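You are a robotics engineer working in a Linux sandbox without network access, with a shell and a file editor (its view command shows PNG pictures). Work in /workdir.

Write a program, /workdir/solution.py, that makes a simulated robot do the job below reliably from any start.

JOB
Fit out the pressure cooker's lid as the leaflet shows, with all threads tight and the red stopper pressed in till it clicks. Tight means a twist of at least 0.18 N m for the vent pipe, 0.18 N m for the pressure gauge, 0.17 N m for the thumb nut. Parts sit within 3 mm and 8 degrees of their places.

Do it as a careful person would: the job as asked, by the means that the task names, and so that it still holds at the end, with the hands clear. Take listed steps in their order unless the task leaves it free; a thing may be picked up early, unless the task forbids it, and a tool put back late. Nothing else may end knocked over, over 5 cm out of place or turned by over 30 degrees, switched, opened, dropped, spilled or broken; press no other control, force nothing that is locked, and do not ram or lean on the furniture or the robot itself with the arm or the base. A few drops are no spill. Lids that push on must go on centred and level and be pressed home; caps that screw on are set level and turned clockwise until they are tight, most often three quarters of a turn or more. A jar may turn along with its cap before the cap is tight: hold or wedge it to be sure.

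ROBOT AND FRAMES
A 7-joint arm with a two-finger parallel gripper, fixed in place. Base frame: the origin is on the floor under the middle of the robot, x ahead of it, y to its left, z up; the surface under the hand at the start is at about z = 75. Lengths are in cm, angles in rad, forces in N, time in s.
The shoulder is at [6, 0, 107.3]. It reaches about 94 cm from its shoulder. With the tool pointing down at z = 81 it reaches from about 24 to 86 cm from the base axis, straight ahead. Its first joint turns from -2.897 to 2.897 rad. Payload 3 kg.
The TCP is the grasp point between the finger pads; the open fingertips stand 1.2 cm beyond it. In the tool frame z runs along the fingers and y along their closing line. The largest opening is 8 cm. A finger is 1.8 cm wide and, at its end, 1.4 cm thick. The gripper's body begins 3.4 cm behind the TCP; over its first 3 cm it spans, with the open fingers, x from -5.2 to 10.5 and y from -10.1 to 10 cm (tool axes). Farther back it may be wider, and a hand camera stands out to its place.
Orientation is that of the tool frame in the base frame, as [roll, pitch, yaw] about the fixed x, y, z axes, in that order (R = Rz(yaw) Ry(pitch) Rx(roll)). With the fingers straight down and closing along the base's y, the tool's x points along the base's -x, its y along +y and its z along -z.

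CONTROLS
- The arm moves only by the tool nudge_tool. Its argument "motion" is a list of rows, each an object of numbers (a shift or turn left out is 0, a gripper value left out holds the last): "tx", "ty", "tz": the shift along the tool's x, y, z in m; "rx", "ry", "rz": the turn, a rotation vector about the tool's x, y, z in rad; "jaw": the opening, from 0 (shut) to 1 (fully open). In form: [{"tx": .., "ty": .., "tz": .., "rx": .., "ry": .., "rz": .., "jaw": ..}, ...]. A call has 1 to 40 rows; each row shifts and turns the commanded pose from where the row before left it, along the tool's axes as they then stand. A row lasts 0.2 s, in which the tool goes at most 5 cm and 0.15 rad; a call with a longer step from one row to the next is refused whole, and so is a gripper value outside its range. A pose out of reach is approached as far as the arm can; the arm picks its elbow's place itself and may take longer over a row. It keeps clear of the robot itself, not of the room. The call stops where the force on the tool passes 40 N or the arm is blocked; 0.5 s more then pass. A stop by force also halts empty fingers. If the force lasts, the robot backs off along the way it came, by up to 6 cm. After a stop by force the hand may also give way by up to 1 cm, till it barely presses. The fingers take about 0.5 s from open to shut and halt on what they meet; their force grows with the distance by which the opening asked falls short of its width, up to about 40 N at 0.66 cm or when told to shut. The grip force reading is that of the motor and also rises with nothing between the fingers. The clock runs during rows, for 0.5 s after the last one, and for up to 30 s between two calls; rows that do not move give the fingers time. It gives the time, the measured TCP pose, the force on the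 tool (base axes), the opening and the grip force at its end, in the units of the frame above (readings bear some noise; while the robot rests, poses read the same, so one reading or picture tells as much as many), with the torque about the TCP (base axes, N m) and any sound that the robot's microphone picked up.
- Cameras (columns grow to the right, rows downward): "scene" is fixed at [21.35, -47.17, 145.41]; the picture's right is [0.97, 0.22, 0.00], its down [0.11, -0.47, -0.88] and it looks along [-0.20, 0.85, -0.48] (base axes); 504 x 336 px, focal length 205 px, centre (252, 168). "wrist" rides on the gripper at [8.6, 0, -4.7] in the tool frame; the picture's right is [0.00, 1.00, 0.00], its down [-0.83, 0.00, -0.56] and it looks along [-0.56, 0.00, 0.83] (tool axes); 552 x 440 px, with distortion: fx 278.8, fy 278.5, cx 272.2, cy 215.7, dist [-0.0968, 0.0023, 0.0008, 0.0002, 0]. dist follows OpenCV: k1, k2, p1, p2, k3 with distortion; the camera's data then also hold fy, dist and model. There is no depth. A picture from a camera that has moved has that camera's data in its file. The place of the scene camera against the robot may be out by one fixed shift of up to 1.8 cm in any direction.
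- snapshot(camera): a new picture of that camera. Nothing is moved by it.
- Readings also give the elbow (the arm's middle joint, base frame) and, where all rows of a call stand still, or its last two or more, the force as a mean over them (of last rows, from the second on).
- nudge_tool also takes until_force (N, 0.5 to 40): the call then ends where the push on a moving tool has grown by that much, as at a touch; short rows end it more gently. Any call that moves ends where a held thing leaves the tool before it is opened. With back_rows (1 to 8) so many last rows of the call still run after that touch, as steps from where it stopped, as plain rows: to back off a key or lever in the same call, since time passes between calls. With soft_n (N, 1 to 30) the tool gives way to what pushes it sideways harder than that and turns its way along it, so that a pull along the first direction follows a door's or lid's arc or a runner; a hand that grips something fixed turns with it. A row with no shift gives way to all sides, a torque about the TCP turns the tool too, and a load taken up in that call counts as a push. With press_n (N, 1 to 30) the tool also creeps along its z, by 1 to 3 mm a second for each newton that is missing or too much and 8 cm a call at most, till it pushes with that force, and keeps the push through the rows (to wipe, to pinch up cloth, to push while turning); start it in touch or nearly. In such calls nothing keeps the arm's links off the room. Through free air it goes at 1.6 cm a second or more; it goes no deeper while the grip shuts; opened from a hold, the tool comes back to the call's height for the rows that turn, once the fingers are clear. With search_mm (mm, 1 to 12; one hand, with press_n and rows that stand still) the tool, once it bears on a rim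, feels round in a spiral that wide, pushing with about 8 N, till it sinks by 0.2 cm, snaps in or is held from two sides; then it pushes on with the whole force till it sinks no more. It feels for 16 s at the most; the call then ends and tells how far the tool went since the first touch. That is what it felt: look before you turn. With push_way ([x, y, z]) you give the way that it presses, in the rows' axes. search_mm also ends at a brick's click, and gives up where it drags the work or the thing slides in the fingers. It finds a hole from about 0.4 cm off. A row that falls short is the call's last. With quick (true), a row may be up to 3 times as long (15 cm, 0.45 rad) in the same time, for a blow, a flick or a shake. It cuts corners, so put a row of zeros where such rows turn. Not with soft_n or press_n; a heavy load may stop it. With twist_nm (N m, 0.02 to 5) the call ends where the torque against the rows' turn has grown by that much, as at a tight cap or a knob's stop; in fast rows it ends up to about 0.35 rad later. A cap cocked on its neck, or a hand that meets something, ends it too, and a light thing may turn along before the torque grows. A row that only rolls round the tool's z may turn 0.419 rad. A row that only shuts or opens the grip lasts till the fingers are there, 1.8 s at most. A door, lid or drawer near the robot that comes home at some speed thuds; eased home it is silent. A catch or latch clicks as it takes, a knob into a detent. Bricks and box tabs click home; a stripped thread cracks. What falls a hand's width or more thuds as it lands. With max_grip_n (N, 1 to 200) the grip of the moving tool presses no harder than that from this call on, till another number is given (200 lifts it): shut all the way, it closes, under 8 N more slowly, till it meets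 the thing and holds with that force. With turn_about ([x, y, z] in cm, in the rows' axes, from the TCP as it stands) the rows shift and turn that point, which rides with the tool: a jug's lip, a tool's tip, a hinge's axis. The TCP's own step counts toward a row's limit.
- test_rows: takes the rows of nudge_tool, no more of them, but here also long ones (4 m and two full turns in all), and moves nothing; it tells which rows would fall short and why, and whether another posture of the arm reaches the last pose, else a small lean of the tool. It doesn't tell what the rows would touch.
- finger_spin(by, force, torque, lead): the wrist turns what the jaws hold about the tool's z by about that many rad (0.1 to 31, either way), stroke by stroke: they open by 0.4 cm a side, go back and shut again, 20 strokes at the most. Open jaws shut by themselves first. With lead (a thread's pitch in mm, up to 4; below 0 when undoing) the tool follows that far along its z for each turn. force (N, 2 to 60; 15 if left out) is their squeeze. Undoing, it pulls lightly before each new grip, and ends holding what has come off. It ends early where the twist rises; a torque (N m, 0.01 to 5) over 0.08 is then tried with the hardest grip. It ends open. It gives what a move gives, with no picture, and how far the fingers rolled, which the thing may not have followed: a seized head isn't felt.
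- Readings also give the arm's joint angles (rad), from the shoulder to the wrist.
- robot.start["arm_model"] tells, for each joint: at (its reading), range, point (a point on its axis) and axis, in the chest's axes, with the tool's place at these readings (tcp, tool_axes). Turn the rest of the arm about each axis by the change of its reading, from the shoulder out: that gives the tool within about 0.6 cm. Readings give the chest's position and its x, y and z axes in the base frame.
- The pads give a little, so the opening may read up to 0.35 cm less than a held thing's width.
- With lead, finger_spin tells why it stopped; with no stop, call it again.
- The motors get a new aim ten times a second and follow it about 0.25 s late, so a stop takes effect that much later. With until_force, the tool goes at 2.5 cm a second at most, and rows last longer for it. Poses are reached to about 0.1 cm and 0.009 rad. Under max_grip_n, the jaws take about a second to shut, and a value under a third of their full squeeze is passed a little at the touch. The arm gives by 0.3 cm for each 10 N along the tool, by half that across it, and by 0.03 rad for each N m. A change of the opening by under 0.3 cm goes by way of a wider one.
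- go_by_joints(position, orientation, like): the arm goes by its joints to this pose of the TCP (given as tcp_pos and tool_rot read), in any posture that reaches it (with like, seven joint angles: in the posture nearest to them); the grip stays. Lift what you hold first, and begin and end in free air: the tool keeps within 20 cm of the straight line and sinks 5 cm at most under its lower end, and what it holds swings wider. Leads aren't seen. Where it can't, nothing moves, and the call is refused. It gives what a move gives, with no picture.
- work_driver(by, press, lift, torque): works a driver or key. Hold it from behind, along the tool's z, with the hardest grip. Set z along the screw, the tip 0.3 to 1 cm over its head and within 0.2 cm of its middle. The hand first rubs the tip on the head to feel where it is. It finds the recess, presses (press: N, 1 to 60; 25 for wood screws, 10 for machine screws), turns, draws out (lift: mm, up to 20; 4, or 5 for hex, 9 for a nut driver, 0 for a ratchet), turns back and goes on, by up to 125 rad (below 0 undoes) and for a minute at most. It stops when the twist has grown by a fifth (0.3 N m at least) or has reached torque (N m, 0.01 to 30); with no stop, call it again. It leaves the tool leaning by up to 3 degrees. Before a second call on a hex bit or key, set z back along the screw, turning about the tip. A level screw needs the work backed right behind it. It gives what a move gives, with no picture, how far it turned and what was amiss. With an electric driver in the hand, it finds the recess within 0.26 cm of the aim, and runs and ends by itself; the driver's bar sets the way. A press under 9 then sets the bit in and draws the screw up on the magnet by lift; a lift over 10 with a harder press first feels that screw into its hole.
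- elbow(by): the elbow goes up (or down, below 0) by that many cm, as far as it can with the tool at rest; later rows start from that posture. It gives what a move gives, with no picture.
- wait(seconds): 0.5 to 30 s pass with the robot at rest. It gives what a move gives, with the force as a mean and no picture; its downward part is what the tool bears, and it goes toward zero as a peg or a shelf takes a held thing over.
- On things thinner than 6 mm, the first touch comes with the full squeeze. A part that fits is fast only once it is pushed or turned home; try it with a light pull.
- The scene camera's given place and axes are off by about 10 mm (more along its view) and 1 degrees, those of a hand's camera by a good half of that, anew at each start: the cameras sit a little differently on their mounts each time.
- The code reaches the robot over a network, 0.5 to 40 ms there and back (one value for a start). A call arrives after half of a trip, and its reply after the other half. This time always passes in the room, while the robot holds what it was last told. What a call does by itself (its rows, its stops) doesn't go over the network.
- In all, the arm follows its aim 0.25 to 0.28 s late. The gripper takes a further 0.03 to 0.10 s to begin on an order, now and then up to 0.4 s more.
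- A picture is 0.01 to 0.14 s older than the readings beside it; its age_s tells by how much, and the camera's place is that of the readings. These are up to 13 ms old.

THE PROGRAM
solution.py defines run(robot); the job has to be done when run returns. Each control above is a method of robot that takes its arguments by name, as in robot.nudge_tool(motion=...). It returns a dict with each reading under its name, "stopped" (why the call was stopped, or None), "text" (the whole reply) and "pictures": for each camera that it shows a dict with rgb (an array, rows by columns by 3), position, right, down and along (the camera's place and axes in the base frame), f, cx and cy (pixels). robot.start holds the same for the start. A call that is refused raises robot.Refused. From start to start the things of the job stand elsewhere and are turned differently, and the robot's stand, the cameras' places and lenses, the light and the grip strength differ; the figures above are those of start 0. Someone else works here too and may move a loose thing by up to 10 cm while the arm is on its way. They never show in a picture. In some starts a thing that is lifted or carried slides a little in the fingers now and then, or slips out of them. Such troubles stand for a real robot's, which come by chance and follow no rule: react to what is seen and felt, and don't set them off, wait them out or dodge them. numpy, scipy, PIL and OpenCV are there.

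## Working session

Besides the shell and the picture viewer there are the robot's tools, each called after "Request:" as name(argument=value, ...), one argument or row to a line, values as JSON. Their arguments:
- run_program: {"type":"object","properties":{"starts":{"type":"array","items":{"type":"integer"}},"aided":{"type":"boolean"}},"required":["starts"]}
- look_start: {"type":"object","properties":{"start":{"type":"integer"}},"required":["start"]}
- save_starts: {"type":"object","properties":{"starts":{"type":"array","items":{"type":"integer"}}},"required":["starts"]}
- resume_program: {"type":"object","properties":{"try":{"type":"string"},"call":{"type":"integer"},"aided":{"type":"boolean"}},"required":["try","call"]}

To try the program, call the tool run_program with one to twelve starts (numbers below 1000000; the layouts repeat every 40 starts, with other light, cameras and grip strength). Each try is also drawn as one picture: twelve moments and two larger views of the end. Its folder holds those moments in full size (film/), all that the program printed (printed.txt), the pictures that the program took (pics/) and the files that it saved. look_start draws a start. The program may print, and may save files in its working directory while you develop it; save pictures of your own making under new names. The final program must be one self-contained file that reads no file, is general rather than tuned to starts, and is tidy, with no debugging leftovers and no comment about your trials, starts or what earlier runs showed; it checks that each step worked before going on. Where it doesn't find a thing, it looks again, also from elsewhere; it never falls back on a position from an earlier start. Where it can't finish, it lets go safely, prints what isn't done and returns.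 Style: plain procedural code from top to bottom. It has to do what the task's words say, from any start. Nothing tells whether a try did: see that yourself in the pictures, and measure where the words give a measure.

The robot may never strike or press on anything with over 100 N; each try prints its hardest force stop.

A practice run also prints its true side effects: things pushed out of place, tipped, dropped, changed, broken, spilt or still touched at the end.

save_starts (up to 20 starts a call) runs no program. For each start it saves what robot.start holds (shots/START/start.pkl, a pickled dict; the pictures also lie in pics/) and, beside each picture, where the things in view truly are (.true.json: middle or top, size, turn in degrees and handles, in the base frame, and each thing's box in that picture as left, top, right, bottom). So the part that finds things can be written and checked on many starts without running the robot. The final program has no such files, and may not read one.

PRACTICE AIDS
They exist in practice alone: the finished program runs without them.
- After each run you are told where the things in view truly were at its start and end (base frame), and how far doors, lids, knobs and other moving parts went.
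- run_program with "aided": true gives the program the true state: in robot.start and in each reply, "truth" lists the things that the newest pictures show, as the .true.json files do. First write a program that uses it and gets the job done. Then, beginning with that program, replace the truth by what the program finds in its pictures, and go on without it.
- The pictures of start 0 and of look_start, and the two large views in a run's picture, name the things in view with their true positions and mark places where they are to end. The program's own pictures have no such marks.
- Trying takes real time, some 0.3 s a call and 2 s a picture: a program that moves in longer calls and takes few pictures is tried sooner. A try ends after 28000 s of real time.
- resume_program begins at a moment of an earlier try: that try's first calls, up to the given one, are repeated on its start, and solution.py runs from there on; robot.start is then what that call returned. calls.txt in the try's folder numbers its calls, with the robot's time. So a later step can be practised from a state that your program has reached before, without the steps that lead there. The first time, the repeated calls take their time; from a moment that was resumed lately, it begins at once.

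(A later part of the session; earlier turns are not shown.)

```bash
cd /workdir; ls -la . src tools data v runs | head -150; wc -l src/*.py tools/*.py
```

```text
.:
total 80
drwxr-xr-x 10 agent agent  4096 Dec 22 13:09 .
drwxr-xr-x 22 root  root   4096 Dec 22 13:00 ..
drwxr-xr-x 14 agent agent  4096 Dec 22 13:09 data
drwxr-xr-x  2 agent agent  4096 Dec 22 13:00 pics
drwxr-xr-x 33 agent agent  4096 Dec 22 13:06 runs
drwxr-xr-x 42 agent agent  4096 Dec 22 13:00 shots
-rw-r--r--  1 agent agent 39745 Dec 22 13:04 solution.py
drwxr-xr-x  2 agent agent  4096 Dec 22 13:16 src
drwxr-xr-x  3 agent agent  4096 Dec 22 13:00 start0
drwxr-xr-x  2 agent agent  4096 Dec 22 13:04 tools
drwxr-xr-x  2 agent agent  4096 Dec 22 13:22 v

data:
total 56
drwxr-xr-x 14 agent agent 4096 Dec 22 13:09 .
drwxr-xr-x 10 agent agent 4096 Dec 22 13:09 ..
drwxr-xr-x  4 agent agent 4096 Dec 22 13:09 012_start1
drwxr-xr-x  4 agent agent 4096 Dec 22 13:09 012_start15
drwxr-xr-x  4 agent agent 4096 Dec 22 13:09 012_start20
drwxr-xr-x  4 agent agent 4096 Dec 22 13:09 012_start27
drwxr-xr-x  4 agent agent 4096 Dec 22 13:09 012_start30
drwxr-xr-x  4 agent agent 4096 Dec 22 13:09 012_start33
drwxr-xr-x  4 agent agent 4096 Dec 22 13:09 012_start34
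drwxr-xr-x  4 agent agent 4096 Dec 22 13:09 012_start38
drwxr-xr-x  4 agent agent 4096 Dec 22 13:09 012_start5
drwxr-xr-x  4 agent agent 4096 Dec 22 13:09 012_start7
drwxr-xr-x  4 agent agent 4096 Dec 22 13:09 012_start8
drwxr-xr-x  4 agent agent 4096 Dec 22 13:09 012_start9

runs:
total 132
drwxr-xr-x 33 agent agent 4096 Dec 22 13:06 .
drwxr-xr-x 10 agent agent 4096 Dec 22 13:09 ..
drwxr-xr-x  2 agent agent 4096 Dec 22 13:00 004_start8
drwxr-xr-x  2 agent agent 4096 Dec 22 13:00 005_start8
drwxr-xr-x  2 agent agent 4096 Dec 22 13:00 006_start8
drwxr-xr-x  2 agent agent 4096 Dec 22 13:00 007_start10
drwxr-xr-x  2 agent agent 4096 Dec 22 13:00 008_start10
drwxr-xr-x  2 agent agent 4096 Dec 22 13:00 009_start10
drwxr-xr-x  2 agent agent 4096 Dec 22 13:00 010_start10
drwxr-xr-x  2 agent agent 4096 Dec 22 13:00 011_start1
drwxr-xr-x  2 agent agent 4096 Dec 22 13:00 011_start15
drwxr-xr-x  2 agent agent 4096 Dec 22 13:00 011_start16
drwxr-xr-x  2 agent agent 4096 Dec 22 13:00 011_start20
drwxr-xr-x  2 agent agent 4096 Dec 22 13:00 011_start29
drwxr-xr-x  2 agent agent 4096 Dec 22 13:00 011_start30
drwxr-xr-x  2 agent agent 4096 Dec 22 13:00 011_start34
drwxr-xr-x  2 agent agent 4096 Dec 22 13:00 011_start36
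drwxr-xr-x  2 agent agent 4096 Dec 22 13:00 011_start38
drwxr-xr-x  2 agent agent 4096 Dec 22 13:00 011_start5
drwxr-xr-x  2 agent agent 4096 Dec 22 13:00 011_start7
drwxr-xr-x  2 agent agent 4096 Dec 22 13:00 011_start9
drwxr-xr-x  4 agent agent 4096 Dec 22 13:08 012_start1
drwxr-xr-x  4 agent agent 4096 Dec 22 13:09 012_start15
drwxr-xr-x  4 agent agent 4096 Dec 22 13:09 012_start20
drwxr-xr-x  4 agent agent 4096 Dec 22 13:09 012_start27
drwxr-xr-x  4 agent agent 4096 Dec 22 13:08 012_start30
drwxr-xr-x  4 agent agent 4096 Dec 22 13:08 012_start33
drwxr-xr-x  4 agent agent 4096 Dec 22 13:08 012_start34
drwxr-xr-x  4 agent agent 4096 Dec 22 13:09 012_start38
drwxr-xr-x  4 agent agent 4096 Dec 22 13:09 012_start5
drwxr-xr-x  4 agent agent 4096 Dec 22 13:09 012_start7
drwxr-xr-x  4 agent agent 4096 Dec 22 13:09 012_start8
drwxr-xr-x  4 agent agent 4096 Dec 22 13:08 012_start9

src:
total 68
drwxr-xr-x  2 agent agent 4096 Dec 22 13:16 .
drwxr-xr-x 10 agent agent 4096 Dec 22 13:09 ..
-rw-r--r--  1 agent agent 1021 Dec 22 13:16 s10_const.py
-rw-r--r--  1 agent agent 6409 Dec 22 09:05 s20_shapes.py
-rw-r--r--  1 agent agent 4466 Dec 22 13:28 s25_models.py
-rw-r--r--  1 agent agent 7789 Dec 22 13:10 s30_see.py
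-rw-r--r--  1 agent agent 4908 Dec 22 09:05 s32_match.py
-rw-r--r--  1 agent agent 8169 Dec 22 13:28 s34_search.py
-rw-r--r--  1 agent agent 6360 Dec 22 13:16 s36_world.py
-rw-r--r--  1 agent agent 5964 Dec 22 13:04 s40_arm.py

tools:
total 56
drwxr-xr-x  2 agent agent 4096 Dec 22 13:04 .
drwxr-xr-x 10 agent agent 4096 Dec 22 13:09 ..
-rw-r--r--  1 agent agent 2784 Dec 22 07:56 base.py
-rw-r--r--  1 agent agent  374 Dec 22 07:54 cam.py
-rw-r--r--  1 agent agent 1197 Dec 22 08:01 dev.py
-rw-r--r--  1 agent agent 2738 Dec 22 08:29 exp.py
-rw-r--r--  1 agent agent 1669 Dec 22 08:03 g1.py
-rw-r--r--  1 agent agent 3507 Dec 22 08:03 g2.py
-rw-r--r--  1 agent agent 2038 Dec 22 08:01 geo.py
-rw-r--r--  1 agent agent 1487 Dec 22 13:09 logger.py
-rw-r--r--  1 agent agent  606 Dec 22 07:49 sheet.py
-rw-r--r--  1 agent agent 2495 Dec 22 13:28 surv.py
-rw-r--r--  1 agent agent 1759 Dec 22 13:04 survey_run.py
-rw-r--r--  1 agent agent  240 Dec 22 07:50 truth.py

v:
total 4184
drwxr-xr-x  2 agent agent    4096 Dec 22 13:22 .
drwxr-xr-x 10 agent agent    4096 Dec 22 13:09 ..
-rw-r--r--  1 agent agent  735237 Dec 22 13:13 a.png
-rw-r--r--  1 agent agent 1164123 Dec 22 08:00 b.png
-rw-r--r--  1 agent agent 2328928 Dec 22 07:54 c.png
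-rw-r--r--  1 agent agent    4010 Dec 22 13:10 cal.pkl
-rw-r--r--  1 agent agent     442 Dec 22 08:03 mounts.pkl
-rw-r--r--  1 agent agent   14845 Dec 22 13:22 world0.pkl
-rw-r--r--  1 agent agent   14686 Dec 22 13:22 world1.pkl
   23 src/s10_const.py
  151 src/s20_shapes.py
   76 src/s25_models.py
  150 src/s30_see.py
   89 src/s32_match.py
  152 src/s34_search.py
  129 src/s36_world.py
  133 src/s40_arm.py
   63 tools/base.py
    7 tools/cam.py
   21 tools/dev.py
   54 tools/exp.py
   23 tools/g1.py
   37 tools/g2.py
   37 tools/geo.py
   29 tools/logger.py
   11 tools/sheet.py
   43 tools/surv.py
   28 tools/survey_run.py
    6 tools/truth.py
 1262 total
```

```bash
cd /workdir; cat src/s10_const.py src/s20_shapes.py src/s25_models.py
```

```text
import functools

import cv2
import numpy as np
from scipy.spatial.transform import Rotation

UP = np.array([0.0, 0.0, 1.0])
CAMERA_ON_TOOL = np.array([[0, -0.8266, -0.5628, 8.57], [1, 0, 0, 0], [0, -0.5628, 0.8266, -4.72], [0, 0, 0, 1]])
MOUNT_SPREAD = [0.6, 0.6, 1.0, 0.015, 0.015, 0.015]
FINGER_HALF = 0.95
FINGER_BOXES = [(0, 1.4, -0.85, 1.0), (0.7, 2.1, -1.7, -0.85), (1.3, 2.8, -3.5, -1.7)]
PALM_BOX = [[-2.1, -10.2, -9.5], [2.1, 10.2, -3.4]]
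RAY_STEPS = np.concatenate([[0.06, 0.14], np.arange(0.25, 2, 0.22), np.arange(2, 7, 0.45)])
EDGE_FLOOR = 3.0
state = {"mount": np.eye(4), "doubt": 0.7, "table": 75.0, "white": np.ones(3, np.float32)}
CAMERA_SLOPE = np.arctan2(0.8266, 0.5628)
WRIST_MIDDLE, WRIST_TRAVEL = 0.785, 2.78
UPPER_ARM, FOREARM, FOREARM_KINK, WRIST_OFFSET, HAND_LENGTH = 32.66, 39.28, 0.212, 8.8, 20.7
SHORTEST_SPAN, LONGEST_SPAN = 23.0, 71.7
WIDEST = 8.0
SKIN_GAP, MAP_CELL, MAP_HALF = 0.1, 0.15, 700
CROSS = np.array([[0, 0, 0], [1.5, 0, 0], [-1.5, 0, 0], [0, 1.5, 0], [0, -1.5, 0]])
SURE = 0.55


# ---------------------------------------------------------------- poses and shapes

def pose_of(axes, place):
    pose = np.eye(4)
    pose[:3, :3], pose[:3, 3] = axes, place
    return pose


def turn(vector):
    return cv2.Rodrigues(np.asarray(vector, float))[0]


def turn_between(a, b):
    """The smallest turn that takes the unit vector a to b."""
    axis = np.cross(a, b)
    if np.linalg.norm(axis) < 1e-9:
        return np.eye(3) if a @ b > 0 else turn(np.pi * unit(np.cross(a, [0.6, 0.8, 0.01])))
    return turn(unit(axis) * np.arctan2(np.linalg.norm(axis), a @ b))


def unit(vector):
    return vector / (np.linalg.norm(vector, axis=-1, keepdims=True) + 1e-12)


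def wrap(angle):
    return (angle + np.pi) % (2 * np.pi) - np.pi


def upright(place, yaw=0.0):
    return pose_of(turn([0, 0, yaw]), place)


def yaw_of(pose):
    return np.arctan2(pose[1, 0], pose[0, 0])


def tilt_of(pose):
    return np.arccos(np.clip(pose[2, 2], -1, 1))


def outof(pose, points):
    return np.asarray(points, float) @ pose[:3, :3].T + pose[:3, 3]


def into(pose, points):
    return (np.asarray(points, float) - pose[:3, 3]) @ pose[:3, :3]


def body(profile, at=(0, 0), half=(0, 0), solid=True, gap=0.17):
    """A profile of (radius, height) points swept round a rectangle of the given half sides."""
    profile, at, half = np.array(profile, float), np.array(at, float), np.array(half, float)
    steps = np.diff(profile, axis=0)
    normals = unit(np.column_stack([steps[:, 1], -steps[:, 0]]))
    rims = []
    for i in range(1, len(profile) - 1):
        radius, height = profile[i]
        count = 4 * int(np.clip(round(radius * np.pi / 2 / gap), 3, 50))
        angles = (np.arange(count) + 0.5) * 2 * np.pi / count
        out = np.column_stack([np.cos(angles), np.sin(angles)])
        base = np.sign(out) * half
        for k in np.flatnonzero(half):
            count = int(half[k] / gap) + 1
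            along = np.outer(np.linspace(-1, 1, count + 2)[1:-1], half * np.eye(2)[k])
            for side in (np.eye(2)[1 - k], -np.eye(2)[1 - k]):
                out = np.vstack([out, np.tile(side, (count, 1))])
                base = np.vstack([base, along + side * half])
        before, after = normals[i - 1], normals[i]
        convex = before[0] * after[1] - before[1] * after[0] > 0
        fixed = [height, *before, *after, convex, before @ after < 0.95 and
                 min(np.linalg.norm(steps[i - 1:i + 1], axis=1)) > 0.25]
        rims.append(np.column_stack([at + base + radius * out, out, np.tile(fixed, (len(out), 1))]))
    walls = [(*(profile[i] + steps[i] * t), *normals[i], *steps[i]) for i in range(len(steps))
             if steps[i, 1] > 0.25
             for t in np.linspace(0, 1, int(steps[i, 1] / gap) + 3)[1:-1]]
    rising = np.flatnonzero(steps[:, 1] > 0)
    outer = np.vstack([profile[[i, i + 1]] for i in rising]) if solid else None
    return {"at": at, "half": half, "rims": np.vstack(rims), "outer": outer, "profile": profile,
            "walls": np.array(walls).reshape(-1, 6)}


def hole(radius, height, at=(0, 0)):
    return body([(radius + 1, height), (radius, height), (radius, height - 1)], at, solid=False, gap=0.12)


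def inside(shape, points, grow=0.0):
    """Which of the points (in the shape's own frame) lie within it."""
    hit = np.zeros(points.shape[:-1], bool)
    for part in shape:
        if part["outer"] is None:
            continue
        radii, heights = part["outer"].T
        near = (points[..., 2] > heights[0] - grow) & (points[..., 2] < heights[-1] + grow)
        some = points[near]
        off = np.maximum(np.abs(some[:, :2] - part["at"]) - part["half"], 0)
        hit[near] |= np.hypot(*off.T) < np.interp(some[:, 2], heights, radii) + grow
    return hit


def ring_of(part, radius, height, count):
    angles = (np.arange(count) + 0.5) * 2 * np.pi / count
    out = np.column_stack([np.cos(angles), np.sin(angles)])
    return np.column_stack([part["at"] + np.sign(out) * part["half"] + radius * out, np.full(count, height)])


def pieces_of(shape):
    """The corners of the convex pieces that make up a shape."""
    for part in shape:
        if "pieces" not in part:
            pairs = [] if part["outer"] is None else part["outer"].reshape(-1, 2, 2)
            part["pieces"] = [np.vstack([ring_of(part, *end, 20) for end in pair]) for pair in pairs]
    return [piece for part in shape for piece in part["pieces"]]


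def ball_of(shape):
    """The middle and radius of a ball round a shape."""
    corners = np.vstack(pieces_of(shape))
    middle = (corners.min(axis=0) + corners.max(axis=0)) / 2
    return middle, np.linalg.norm(corners - middle, axis=1).max()


def edges_of(shape, eye):
    """All edge points of a shape with their directions, and which of them show from the eye."""
    points, ways, shown = [], [], []
    for part in shape:
        rims, walls = part["rims"], part["walls"]
        point, out = rims[:, [0, 1, 4]], rims[:, 2:4]
        sight = eye - point
        level = np.sum(sight[:, :2] * out, axis=1)
        first = rims[:, 5] * level + rims[:, 6] * sight[:, 2] > 0
        second = rims[:, 7] * level + rims[:, 8] * sight[:, 2] > 0
        points.append(point)
        ways.append(np.column_stack([-out[:, 1], out[:, 0], np.zeros(len(out))]))
        shown.append((first != second) & (rims[:, 9] > 0) | first & second & (rims[:, 10] > 0))
        radius, height, across, up, widen, rise = walls.T
        for side in (1, -1):
            corner = np.tile(part["at"], (len(walls), 1))
            for _ in range(2):
                sight = eye[:2] - corner
                cosine = (radius - up * (eye[2] - height) / across) / (np.hypot(*sight.T) + 1e-9)
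                angle = np.arctan2(sight[:, 1], sight[:, 0]) + side * np.arccos(np.clip(cosine, -1, 1))
                out = np.column_stack([np.cos(angle), np.sin(angle)])
                corner = part["at"] + np.sign(out) * part["half"]
            points.append(np.column_stack([corner + radius[:, None] * out, height]))
            ways.append(unit(np.column_stack([widen[:, None] * out, rise])))
            shown.append(np.abs(cosine) < 0.97)
    points, ways, shown = np.vstack(points), np.vstack(ways), np.concatenate(shown)
    rays = points[shown, None] + unit(eye - points[shown])[:, None] * RAY_STEPS[:, None]
    shown[shown] = ~inside(shape, rays, -0.015).any(axis=1)
    return points, ways, shown


def peg(radius, low, high, at=(0, 0), gap=0.17):
    return body([(radius + 1, low), (radius, low), (radius, high), (0, high)], at, gap=gap)


def socket(radius, bore, low, high, at):
    return body([(radius + 1, low), (radius, low), (radius, high), (bore, high), (bore, low)], at)


def block(half_x, half_y, low, high, at=(0, 0), gap=0.5):
    return body([(0, low), (0.02, low), (0.02, high), (0, high)], at, (half_x - 0.02, half_y - 0.02), gap=gap)


def mushroom(stem, head, neck, height, bevel, gap):
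    return body([(0, 0), (stem - 0.1, 0), (stem, 0.1), (stem, neck), (head, neck), (head, height - bevel),
                 (head - bevel, height), (0, height)], gap=gap)


def strip(radius, height):
    return [body([(0, 0), (radius, 0), (radius, height), (0, height)], half=(STUD_X, 0), gap=0.3),
            hole(0.35, height, (-STUD_X, 0)), hole(0.35, height, (STUD_X, 0))]


# The lid's frame lies in the middle of its flat top, with y toward the two threaded bosses.
VENT, DIAL, RELIEF, LOCK = (-6.2, 5.8), (6.2, 5.8), (-5.0, -7.2), (5.0, -7.2)
STUD_X, STUD_Y = 6.2, -1.0
LID_RADIUS, LID_FLAT, LID_SLOPE, LID_HEIGHT = 16.4, 12.2, 2.2, 3.8
LID_DISH = [body([(0, -LID_HEIGHT), (LID_RADIUS, -LID_HEIGHT), (LID_RADIUS, -LID_SLOPE), (LID_FLAT, 0), (0, 0)], gap=0.6)]
LID_FITTINGS = ([body([(2.5, 0), (1.3, 0), (1.3, 0.38), (0.49, 0.38), (0.49, 1.88), (0, 1.88)], at) for at in (VENT, DIAL)]
                + [peg(0.29, 0, 3.0, (x, STUD_Y)) for x in (-STUD_X, STUD_X)]
                + [socket(1.2, 0.72, 0, 1.12, RELIEF), socket(0.95, 0.52, 0, 2.02, LOCK)])

# Each part's frame lies in the middle of its foot, with z up along its axis.
SHAPES = {
    "washer": [body([(0.58, 0), (0.6, 0), (1.3, 0), (1.3, 0.6), (0.58, 0.6), (0.58, 0)])],
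    "vent pipe": [body([(0.52, 1), (0.52, 0), (1.32, 0), (1.32, 1.55), (0.4, 1.55), (0.4, 3.68), (0.28, 3.8), (0, 3.8)], gap=0.14)],
    "gauge": [mushroom(1.1, 2.39, 1.93, 3.4, 0.21, 0.22)],
    "stopper": [mushroom(0.59, 1.04, 1.1, 2.2, 0.1, 0.13)],
    "lock pin": [mushroom(0.39, 0.79, 2.1, 3.3, 0.08, 0.12)],
    "heat shield": strip(1.58, 0.8),
    "handle": strip(1.28, 0.9) + [block(0.47, 0.8, 0.9, 3.5, (x, 0), 0.3) for x in (-2.7, 2.7)]
    + [body([(0, 3.5), (0.2, 3.5), (0.34, 3.64), (0.34, 4.79), (0.2, 4.93), (0, 4.93)], half=(2.91, 0.72), gap=0.3)],
    "thumb nut": [body([(0.32, 1), (0.32, 0), (1.15, 0), (1.15, 1.4), (0.32, 1.4), (0.32, 0.4)], gap=0.14)],
    "weight": [body([(0, 0), (1.6, 0), (1.6, 2.81), (1.41, 3.0), (0, 3.0)]),
               body([(1.9, 1.6), (1.6, 1.85), (1.62, 2.8)], solid=False)],
}

PAINTED = {"weight": [peg(1.6, 1.85, 3.0)], "lock pin": [peg(0.79, 2.1, 3.3)]}

# A board's frame lies on the table under its middle, with y toward its rail; the leaflet's at its foot.
BOARD = [block(10, 15, 0, 0.8), block(10, 0.4, 0.8, 3.0, (0, 14.6))]
VALVE_PEGS = [peg(0.45, 0.8, 1.6, (4.5, -3.5)), socket(1.1, 0.65, 0.8, 1.6, (4.5, 4.5)), socket(0.9, 0.45, 0.8, 2.2, (0, 10))]
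SHAPES.update({
    "lid": LID_DISH + LID_FITTINGS,
    "valve board": BOARD + VALVE_PEGS + [peg(radius, 0.8, top, (x, -11)) for x in (-4.5, 4.5)
                                         for radius, top in ((0.9, 1.7), (0.3, 2.2))],
    "handle board": BOARD + [peg(0.25, 0.8, 1.6, (x, -10.5)) for x in (-4, 4)] + [block(7, 1.2, 0.8, 1.8, (0, -3))],
    "leaflet": [block(21.5, 2.5, 0, 9, (0, 2)), block(21.5, 2.3, 0, 18, (0, 6.7)), block(21.5, 5.5, 0, 27, (0, 14.4))],
})

# Hue (degrees) with its tolerance, and the least and most saturation.
PAINTS = {"red": (3, 5, 0.5, 2), "orange": (19, 2.5, 0.62, 2), "brass": (40, 4, 0.62, 2), "yellow": (46, 3, 0.55, 2),
          "green": (128, 10, 0.28, 2), "blue": (220, 10, 0.4, 2), "wood": (30, 5, 0.3, 2), "paper": (40, 20, 0.05, 0.25)}
PAINT_WEIGHT = 0.6
PARTS = {
    "washer": dict(tries=4, paint="orange", size=0.6, round=True, sides=1),
    "vent pipe": dict(tries=8, paint="steel", size=0.7, round=True, sides=2),
    "gauge": dict(tries=6, paint="dial", size=1.4, round=True, sides=2),
    "stopper": dict(tries=3, paint="red", size=0.6, round=True, sides=2),
    "lock pin": dict(tries=3, paint="yellow", size=0.5, round=True, sides=2),
    "heat shield": dict(tries=3, paint="green", size=3.0, round=False, sides=2),
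    "handle": dict(tries=3, paint="black", size=2.5, round=False, sides=4),
    "thumb nut": dict(tries=4, paint="brass", size=0.6, round=True, sides=1),
    "weight": dict(tries=3, paint="blue", size=0.7, round=True, sides=2),
}
```

```bash
cd /workdir; cat src/s30_see.py src/s32_match.py
```

```text
# ---------------------------------------------------------------- pictures

def view_of(picture, opening):
    """A wrist picture with the camera's nominal pose and the tool's pose that goes with it."""
    left, _, right = np.linalg.svd(np.column_stack([picture[k] for k in ("right", "down", "along")]))
    nominal = pose_of(left @ right, picture["position"])
    return {"image": cv2.GaussianBlur(picture["rgb"].astype(np.float32), (0, 0), 0.6),
            "nominal": nominal, "tool": nominal @ np.linalg.inv(CAMERA_ON_TOOL), "opening": opening,
            "focal": np.array([picture["f"], picture.get("fy", picture["f"])]),
            "centre": np.array([picture["cx"], picture["cy"]]),
            "lens": np.array(picture.get("dist", np.zeros(5)), float)}


def camera_of(view):
    return view["nominal"] @ state["mount"]


def to_pixels(view, local):
    """Pixels of points in the camera's frame; points out of sight land far outside the picture."""
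    depth = np.maximum(local[..., 2], 1e-3)
    x, y = local[..., 0] / depth, local[..., 1] / depth
    r2 = np.minimum(x * x + y * y, 3.0)
    k1, k2, p1, p2, k3 = view["lens"]
    gain = 1 + r2 * (k1 + r2 * (k2 + r2 * k3))
    bent = np.stack([x * gain + 2 * p1 * x * y + p2 * (r2 + 2 * x * x),
                     y * gain + 2 * p2 * x * y + p1 * (r2 + 2 * y * y)], axis=-1)
    return np.clip(bent * view["focal"] + view["centre"], -5000, 5000)


def project(view, points):
    return to_pixels(view, into(camera_of(view), points))


def rays_of(view, pixels):
    matrix = np.array([[view["focal"][0], 0, view["centre"][0]], [0, view["focal"][1], view["centre"][1]], [0, 0, 1]])
    flat = cv2.undistortPoints(np.asarray(pixels, float).reshape(-1, 1, 2), matrix, view["lens"])[:, 0]
    return unit(np.column_stack([flat, np.ones(len(flat))])) @ camera_of(view)[:3, :3].T


def sample(image, pixels):
    """The picture's values at an array of pixels of any shape."""
    flat = pixels.reshape(-1, 2).astype(np.float32)
    padded = np.zeros((len(flat) // 1024 + 1, 1024, 2), np.float32)
    padded.reshape(-1, 2)[:len(flat)] = flat
    values = cv2.remap(image, padded, None, cv2.INTER_LINEAR, borderMode=cv2.BORDER_REPLICATE)
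    return values.reshape(-1, *image.shape[2:])[:len(flat)].reshape(pixels.shape[:-1] + image.shape[2:])


def finger_boxes(opening):
    boxes = []
    for near, far, low, high in FINGER_BOXES:
        for side in (1, -1):
            y = sorted([side * (opening / 2 + near), side * (opening / 2 + far)])
            boxes.append([[-FINGER_HALF, y[0], low], [FINGER_HALF, y[1], high]])
    return np.array(boxes)


def in_sight(view, points):
    """Which points lie in the picture with no finger, hand or held thing before them."""
    height, width = view["image"].shape[:2]
    pixels = project(view, points)
    clear = np.all((pixels > 3) & (pixels < [width - 4, height - 4]), axis=1)
    eye = into(view["tool"], camera_of(view)[:3, 3])
    ways = into(view["tool"], points) - eye + 1e-9
    boxes = np.concatenate([finger_boxes(view["opening"]), [PALM_BOX], view.get("held", np.zeros((0, 2, 3)))])
    boxes = boxes + np.array([[-1], [1]]) * state["doubt"]
    crossings = (boxes[None] - eye) / ways[:, None, None]
    enter, leave = crossings.min(axis=2).max(axis=2), crossings.max(axis=2).min(axis=2)
    return clear & ~np.any((enter < leave) & (enter < 1) & (leave > 0), axis=1)


def outline(shape, pose, view, blockers=()):
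    """The edge points that a view should show: places, pixels and normals in the picture."""
    eye = camera_of(view)[:3, 3]
    points, ways, shown = edges_of(shape, into(pose, eye))
    points, ways = outof(pose, points[shown]), ways[shown] @ pose[:3, :3].T
    keep = in_sight(view, points)
    for other, other_pose in blockers:
        rays = points[:, None] + unit(eye - points)[:, None] * RAY_STEPS[:, None]
        keep &= ~inside(other, into(other_pose, rays), 0.05).any(axis=1)
    points, ways = points[keep], ways[keep]
    pixels = project(view, points)
    along = unit(project(view, points + 0.02 * ways) - pixels)
    return points, pixels, np.column_stack([along[:, 1], -along[:, 0]])


def find_edges(view, pixels, normals, reach):
    """For each point the offset (pixels) of the likeliest edge along its normal, and that edge's weight."""
    offsets = np.arange(-reach - 1.5, reach + 1.6, 0.5)
    along = np.column_stack([-normals[:, 1], normals[:, 0]])
    grid = (pixels[:, None, None] + offsets[:, None, None] * normals[:, None, None]
            + np.array([-1.0, 0, 1])[:, None] * along[:, None, None])
    values = sample(view["image"], grid)
    across = np.linalg.norm((values[:, 3:] - values[:, :-3]).mean(axis=2), axis=-1) / 1.5
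    lengthwise = np.linalg.norm(values[:, 1:-2, 2] + values[:, 2:-1, 2] - values[:, 1:-2, 0] - values[:, 2:-1, 0], axis=-1) / 4
    places = offsets[1:-2] + 0.25
    left, middle, right = across[:, :-2], across[:, 1:-1], across[:, 2:]
    weight = middle ** 2 / (middle ** 2 + 2 * lengthwise[:, 1:-1] ** 2 + EDGE_FLOOR ** 2)
    merit = (middle >= left) * (middle > right) * weight * np.sqrt(middle) * np.exp(-(places[1:-1] / reach) ** 2)
    best = np.arange(len(pixels)), merit.argmax(axis=1)
    shift = 0.25 * (left[best] - right[best]) / np.minimum(left[best] - 2 * middle[best] + right[best], -1e-6)
    return places[1:-1][best[1]] + np.clip(shift, -0.25, 0.25), weight[best] * (merit[best] > 0)


def shifted(pose, step):
    return pose_of(turn(step[3:]) @ pose[:3, :3], pose[:3, 3] + step[:3])


def edge_equations(shape, pose, view, reach, blockers):
    """Edge offsets, their weights, and their slopes against the thing's pose and the camera's mount."""
    points, pixels, normals = outline(shape, pose, view, blockers)
    if len(points) < 4:
        return np.zeros(0), np.zeros(0), np.zeros((0, 12))
    offset, weight = find_edges(view, pixels, normals, reach)
    camera = camera_of(view)
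    local = into(camera, points)
    slope = np.column_stack([np.sum((to_pixels(view, local + 1e-3 * axis) - pixels) * normals, axis=1) * 1e3
                             for axis in np.eye(3)])
    world = slope @ camera[:3, :3].T
    return offset, weight, np.hstack([world, np.cross(points - pose[:3, 3], world), -slope, -np.cross(local, slope)])


def fit(shape, pose, views, spread, reaches=(5, 4, 3, 2, 2), blockers=(), mount=False, axes=np.eye(3)):
    """Move a shape till its edges lie on those of the views; gives the pose and the share of edges met.

    spread holds how far it may shift along and turn about the given axes. With mount, the camera's
    seat on the hand is fitted too."""
    count = 12 if mount else 6
    frame = np.kron(np.eye(2), axes)
    prior = np.zeros((12, 12))
    prior[:6, :6] = frame @ np.diag(np.square(spread) ** -1.0) @ frame.T
    prior[6:, 6:] = np.diag(np.square(MOUNT_SPREAD) ** -1.0)
    prior, moved, support = prior[:count, :count], np.zeros(count), 0.0
    for reach in reaches:
        found = [edge_equations(shape, pose, view, reach, blockers) for view in views]
        offset, weight, slopes = (np.concatenate(column) for column in zip(*found))
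        if len(offset) < 8:
            return pose, 0.0
        slopes, step = slopes[:, :count], np.zeros(count)
        for scale in (0.6, 0.4, 0.25, 0.25):
            trust = weight / (1 + ((offset - slopes @ step) / (scale * reach)) ** 2) ** 2
            step = np.linalg.solve(slopes.T @ (slopes * trust[:, None]) + prior,
                                   slopes.T @ (trust * offset) - prior @ moved)
        support = np.mean(weight * np.exp(-((offset - slopes @ step) / 1.2) ** 2))
        pose, moved = shifted(pose, step[:6]), moved + step
        if mount:
            state["mount"] = state["mount"] @ pose_of(turn(step[9:]), step[6:9])
    return pose, support


def grain_of(image):
    """How clearly, and which way, an edge runs at each pixel (with the angle doubled)."""
    image = np.sqrt(image + 6) * 20
    dx, dy = (cv2.Sobel(image, cv2.CV_32F, *order, scale=1 / 8) for order in ((1, 0), (0, 1)))
    xx, yy, xy = (dx * dx).mean(axis=2), (dy * dy).mean(axis=2), (dx * dy).mean(axis=2)
    return np.dstack([xx - yy, 2 * xy]) / (xx + yy + EDGE_FLOOR ** 2)[..., None]


def in_picture(view, pixels):
    """Which pixels lie in the picture and show something other than the fingers."""
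    if "free" not in view:
        free = np.ones(view["image"].shape[:2], np.uint8)
        for box in np.concatenate([finger_boxes(view["opening"]), view.get("held", np.zeros((0, 2, 3)))]):
            corners = np.array(np.meshgrid(*(box + np.array([[-1], [1]]) * state["doubt"]).T)).reshape(3, -1).T
            cv2.fillConvexPoly(free, cv2.convexHull(project(view, outof(view["tool"], corners)).astype(np.int32)), 0)
        free[:3], free[-3:], free[:, :3], free[:, -3:] = 0, 0, 0, 0
        view["free"] = free.astype(np.float32)
    return sample(view["free"], pixels)


def edge_match(points, ways, view):
    """For each set of edge points (last axis but one): their summed agreement with the view, and how many show."""
    pixels = project(view, points)
    along = unit(project(view, points + 0.02 * ways) - pixels)
    if "grain" not in view:
        view["grain"] = cv2.GaussianBlur(grain_of(view["image"]), (0, 0), 1.8)
    grain, shown = sample(view["grain"], pixels), in_picture(view, pixels)
    agreement = grain[..., 0] * (along[..., 1] ** 2 - along[..., 0] ** 2) - 2 * grain[..., 1] * along[..., 0] * along[..., 1]
    return (agreement * shown).sum(axis=-1), shown.sum(axis=-1)


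def grid_about(place, reach, step):
    ticks = np.arange(-reach, reach + step / 2, step)
    return np.asarray(place, float) + np.array([(x, y, 0) for x in ticks for y in ticks])


def sweep(points, ways, shifts, views):
    """How well the edge points agree with the views after each of the shifts."""
    scores = []
    for some in np.array_split(shifts, len(shifts) * len(points) // 200000 + 1):
        total, count = np.sum([edge_match(points + some[:, None], ways, view) for view in views], axis=0)
        scores.append(total / (count + 0.2 * len(points)))
    return np.concatenate(scores)


def ground_point(view, pixel, height):
    eye, ray = camera_of(view)[:3, 3], rays_of(view, pixel)
    return eye + ray * ((height - eye[2]) / np.minimum(ray[:, 2:], -0.05))


def spot_lid(view, near=None):
    """The lid's place in one view from its two round edges, and the share of them that is met."""
    angles = np.arange(48) * 2 * np.pi / 48
    out = np.column_stack([np.cos(angles), np.sin(angles), 0 * angles])
    points = np.vstack([out * LID_FLAT, out * LID_RADIUS - [0, 0, LID_SLOPE]])
    ways = np.tile(np.cross(UP, out), (2, 1))
    if near is None:
        shifts = grid_about(ground_point(view, view["centre"], state["table"] + LID_HEIGHT)[0], 45, 0.6)
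    else:
        shifts = np.vstack([grid_about(near + rise * UP, 4.5, 0.3) for rise in np.arange(-3, 3.1, 0.5)])
    scores = sweep(points, ways, shifts, [view])
    return fit(LID_DISH, upright(shifts[scores.argmax()]), [view], [2, 2, 2, 1e-3, 1e-3, 1e-3], (6, 4, 3, 2))


def calibrate(lid, views):
    """Fit the lid and the camera's seat on the hand to views from all round; gives the lid's pose and the fit's worth."""
    state["mount"] = np.eye(4)
    slopes, places = [np.hstack([np.zeros((6, 3)), np.diag(0.15 / np.array(MOUNT_SPREAD))])], [np.zeros(6)]
    for view in views:
        seen, support = spot_lid(view, lid[:3, 3])
        axes, local = view["nominal"][:3, :3], into(view["nominal"], seen[:3, 3])
        slopes.append(support ** 2 * np.hstack([np.eye(3), -axes, -axes @ np.cross(np.eye(3), local).T]))
        places.append(support ** 2 * seen[:3, 3])
    first = np.linalg.lstsq(np.vstack(slopes), np.concatenate(places), rcond=None)[0]
    state["mount"], level = pose_of(turn(first[6:]), first[3:6]), [3, 3, 3, 1e-3, 1e-3]
    lid, _ = fit(LID_DISH, upright(first[:3]), views, level + [1e-3], (8, 6, 4, 3), mount=True)
    yaws = np.arange(0, 2 * np.pi, 0.02)
    scores = np.zeros(len(yaws))
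    for first in range(0, len(yaws), 21):
        some = np.array([turn([0, 0, yaw]) for yaw in yaws[first:first + 21]])
        for view in views:
            points, ways, shown = edges_of(LID_FITTINGS, into(upright(lid[:3, 3], yaws[first + 10]), camera_of(view)[:3, 3]))
            points, ways = (edges[shown][::3] @ some.transpose(0, 2, 1) for edges in (points, ways))
            scores[first:first + 21] += edge_match(points + lid[:3, 3], ways, view)[0]
    lid = upright(lid[:3, 3], yaws[scores.argmax()])
    lid, _ = fit(LID_DISH + LID_FITTINGS, lid, views, level + [0.1], (4, 3, 3, 2, 2, 2), mount=True)
    return fit(LID_FITTINGS, lid, views, level + [0.1], (2,))
```

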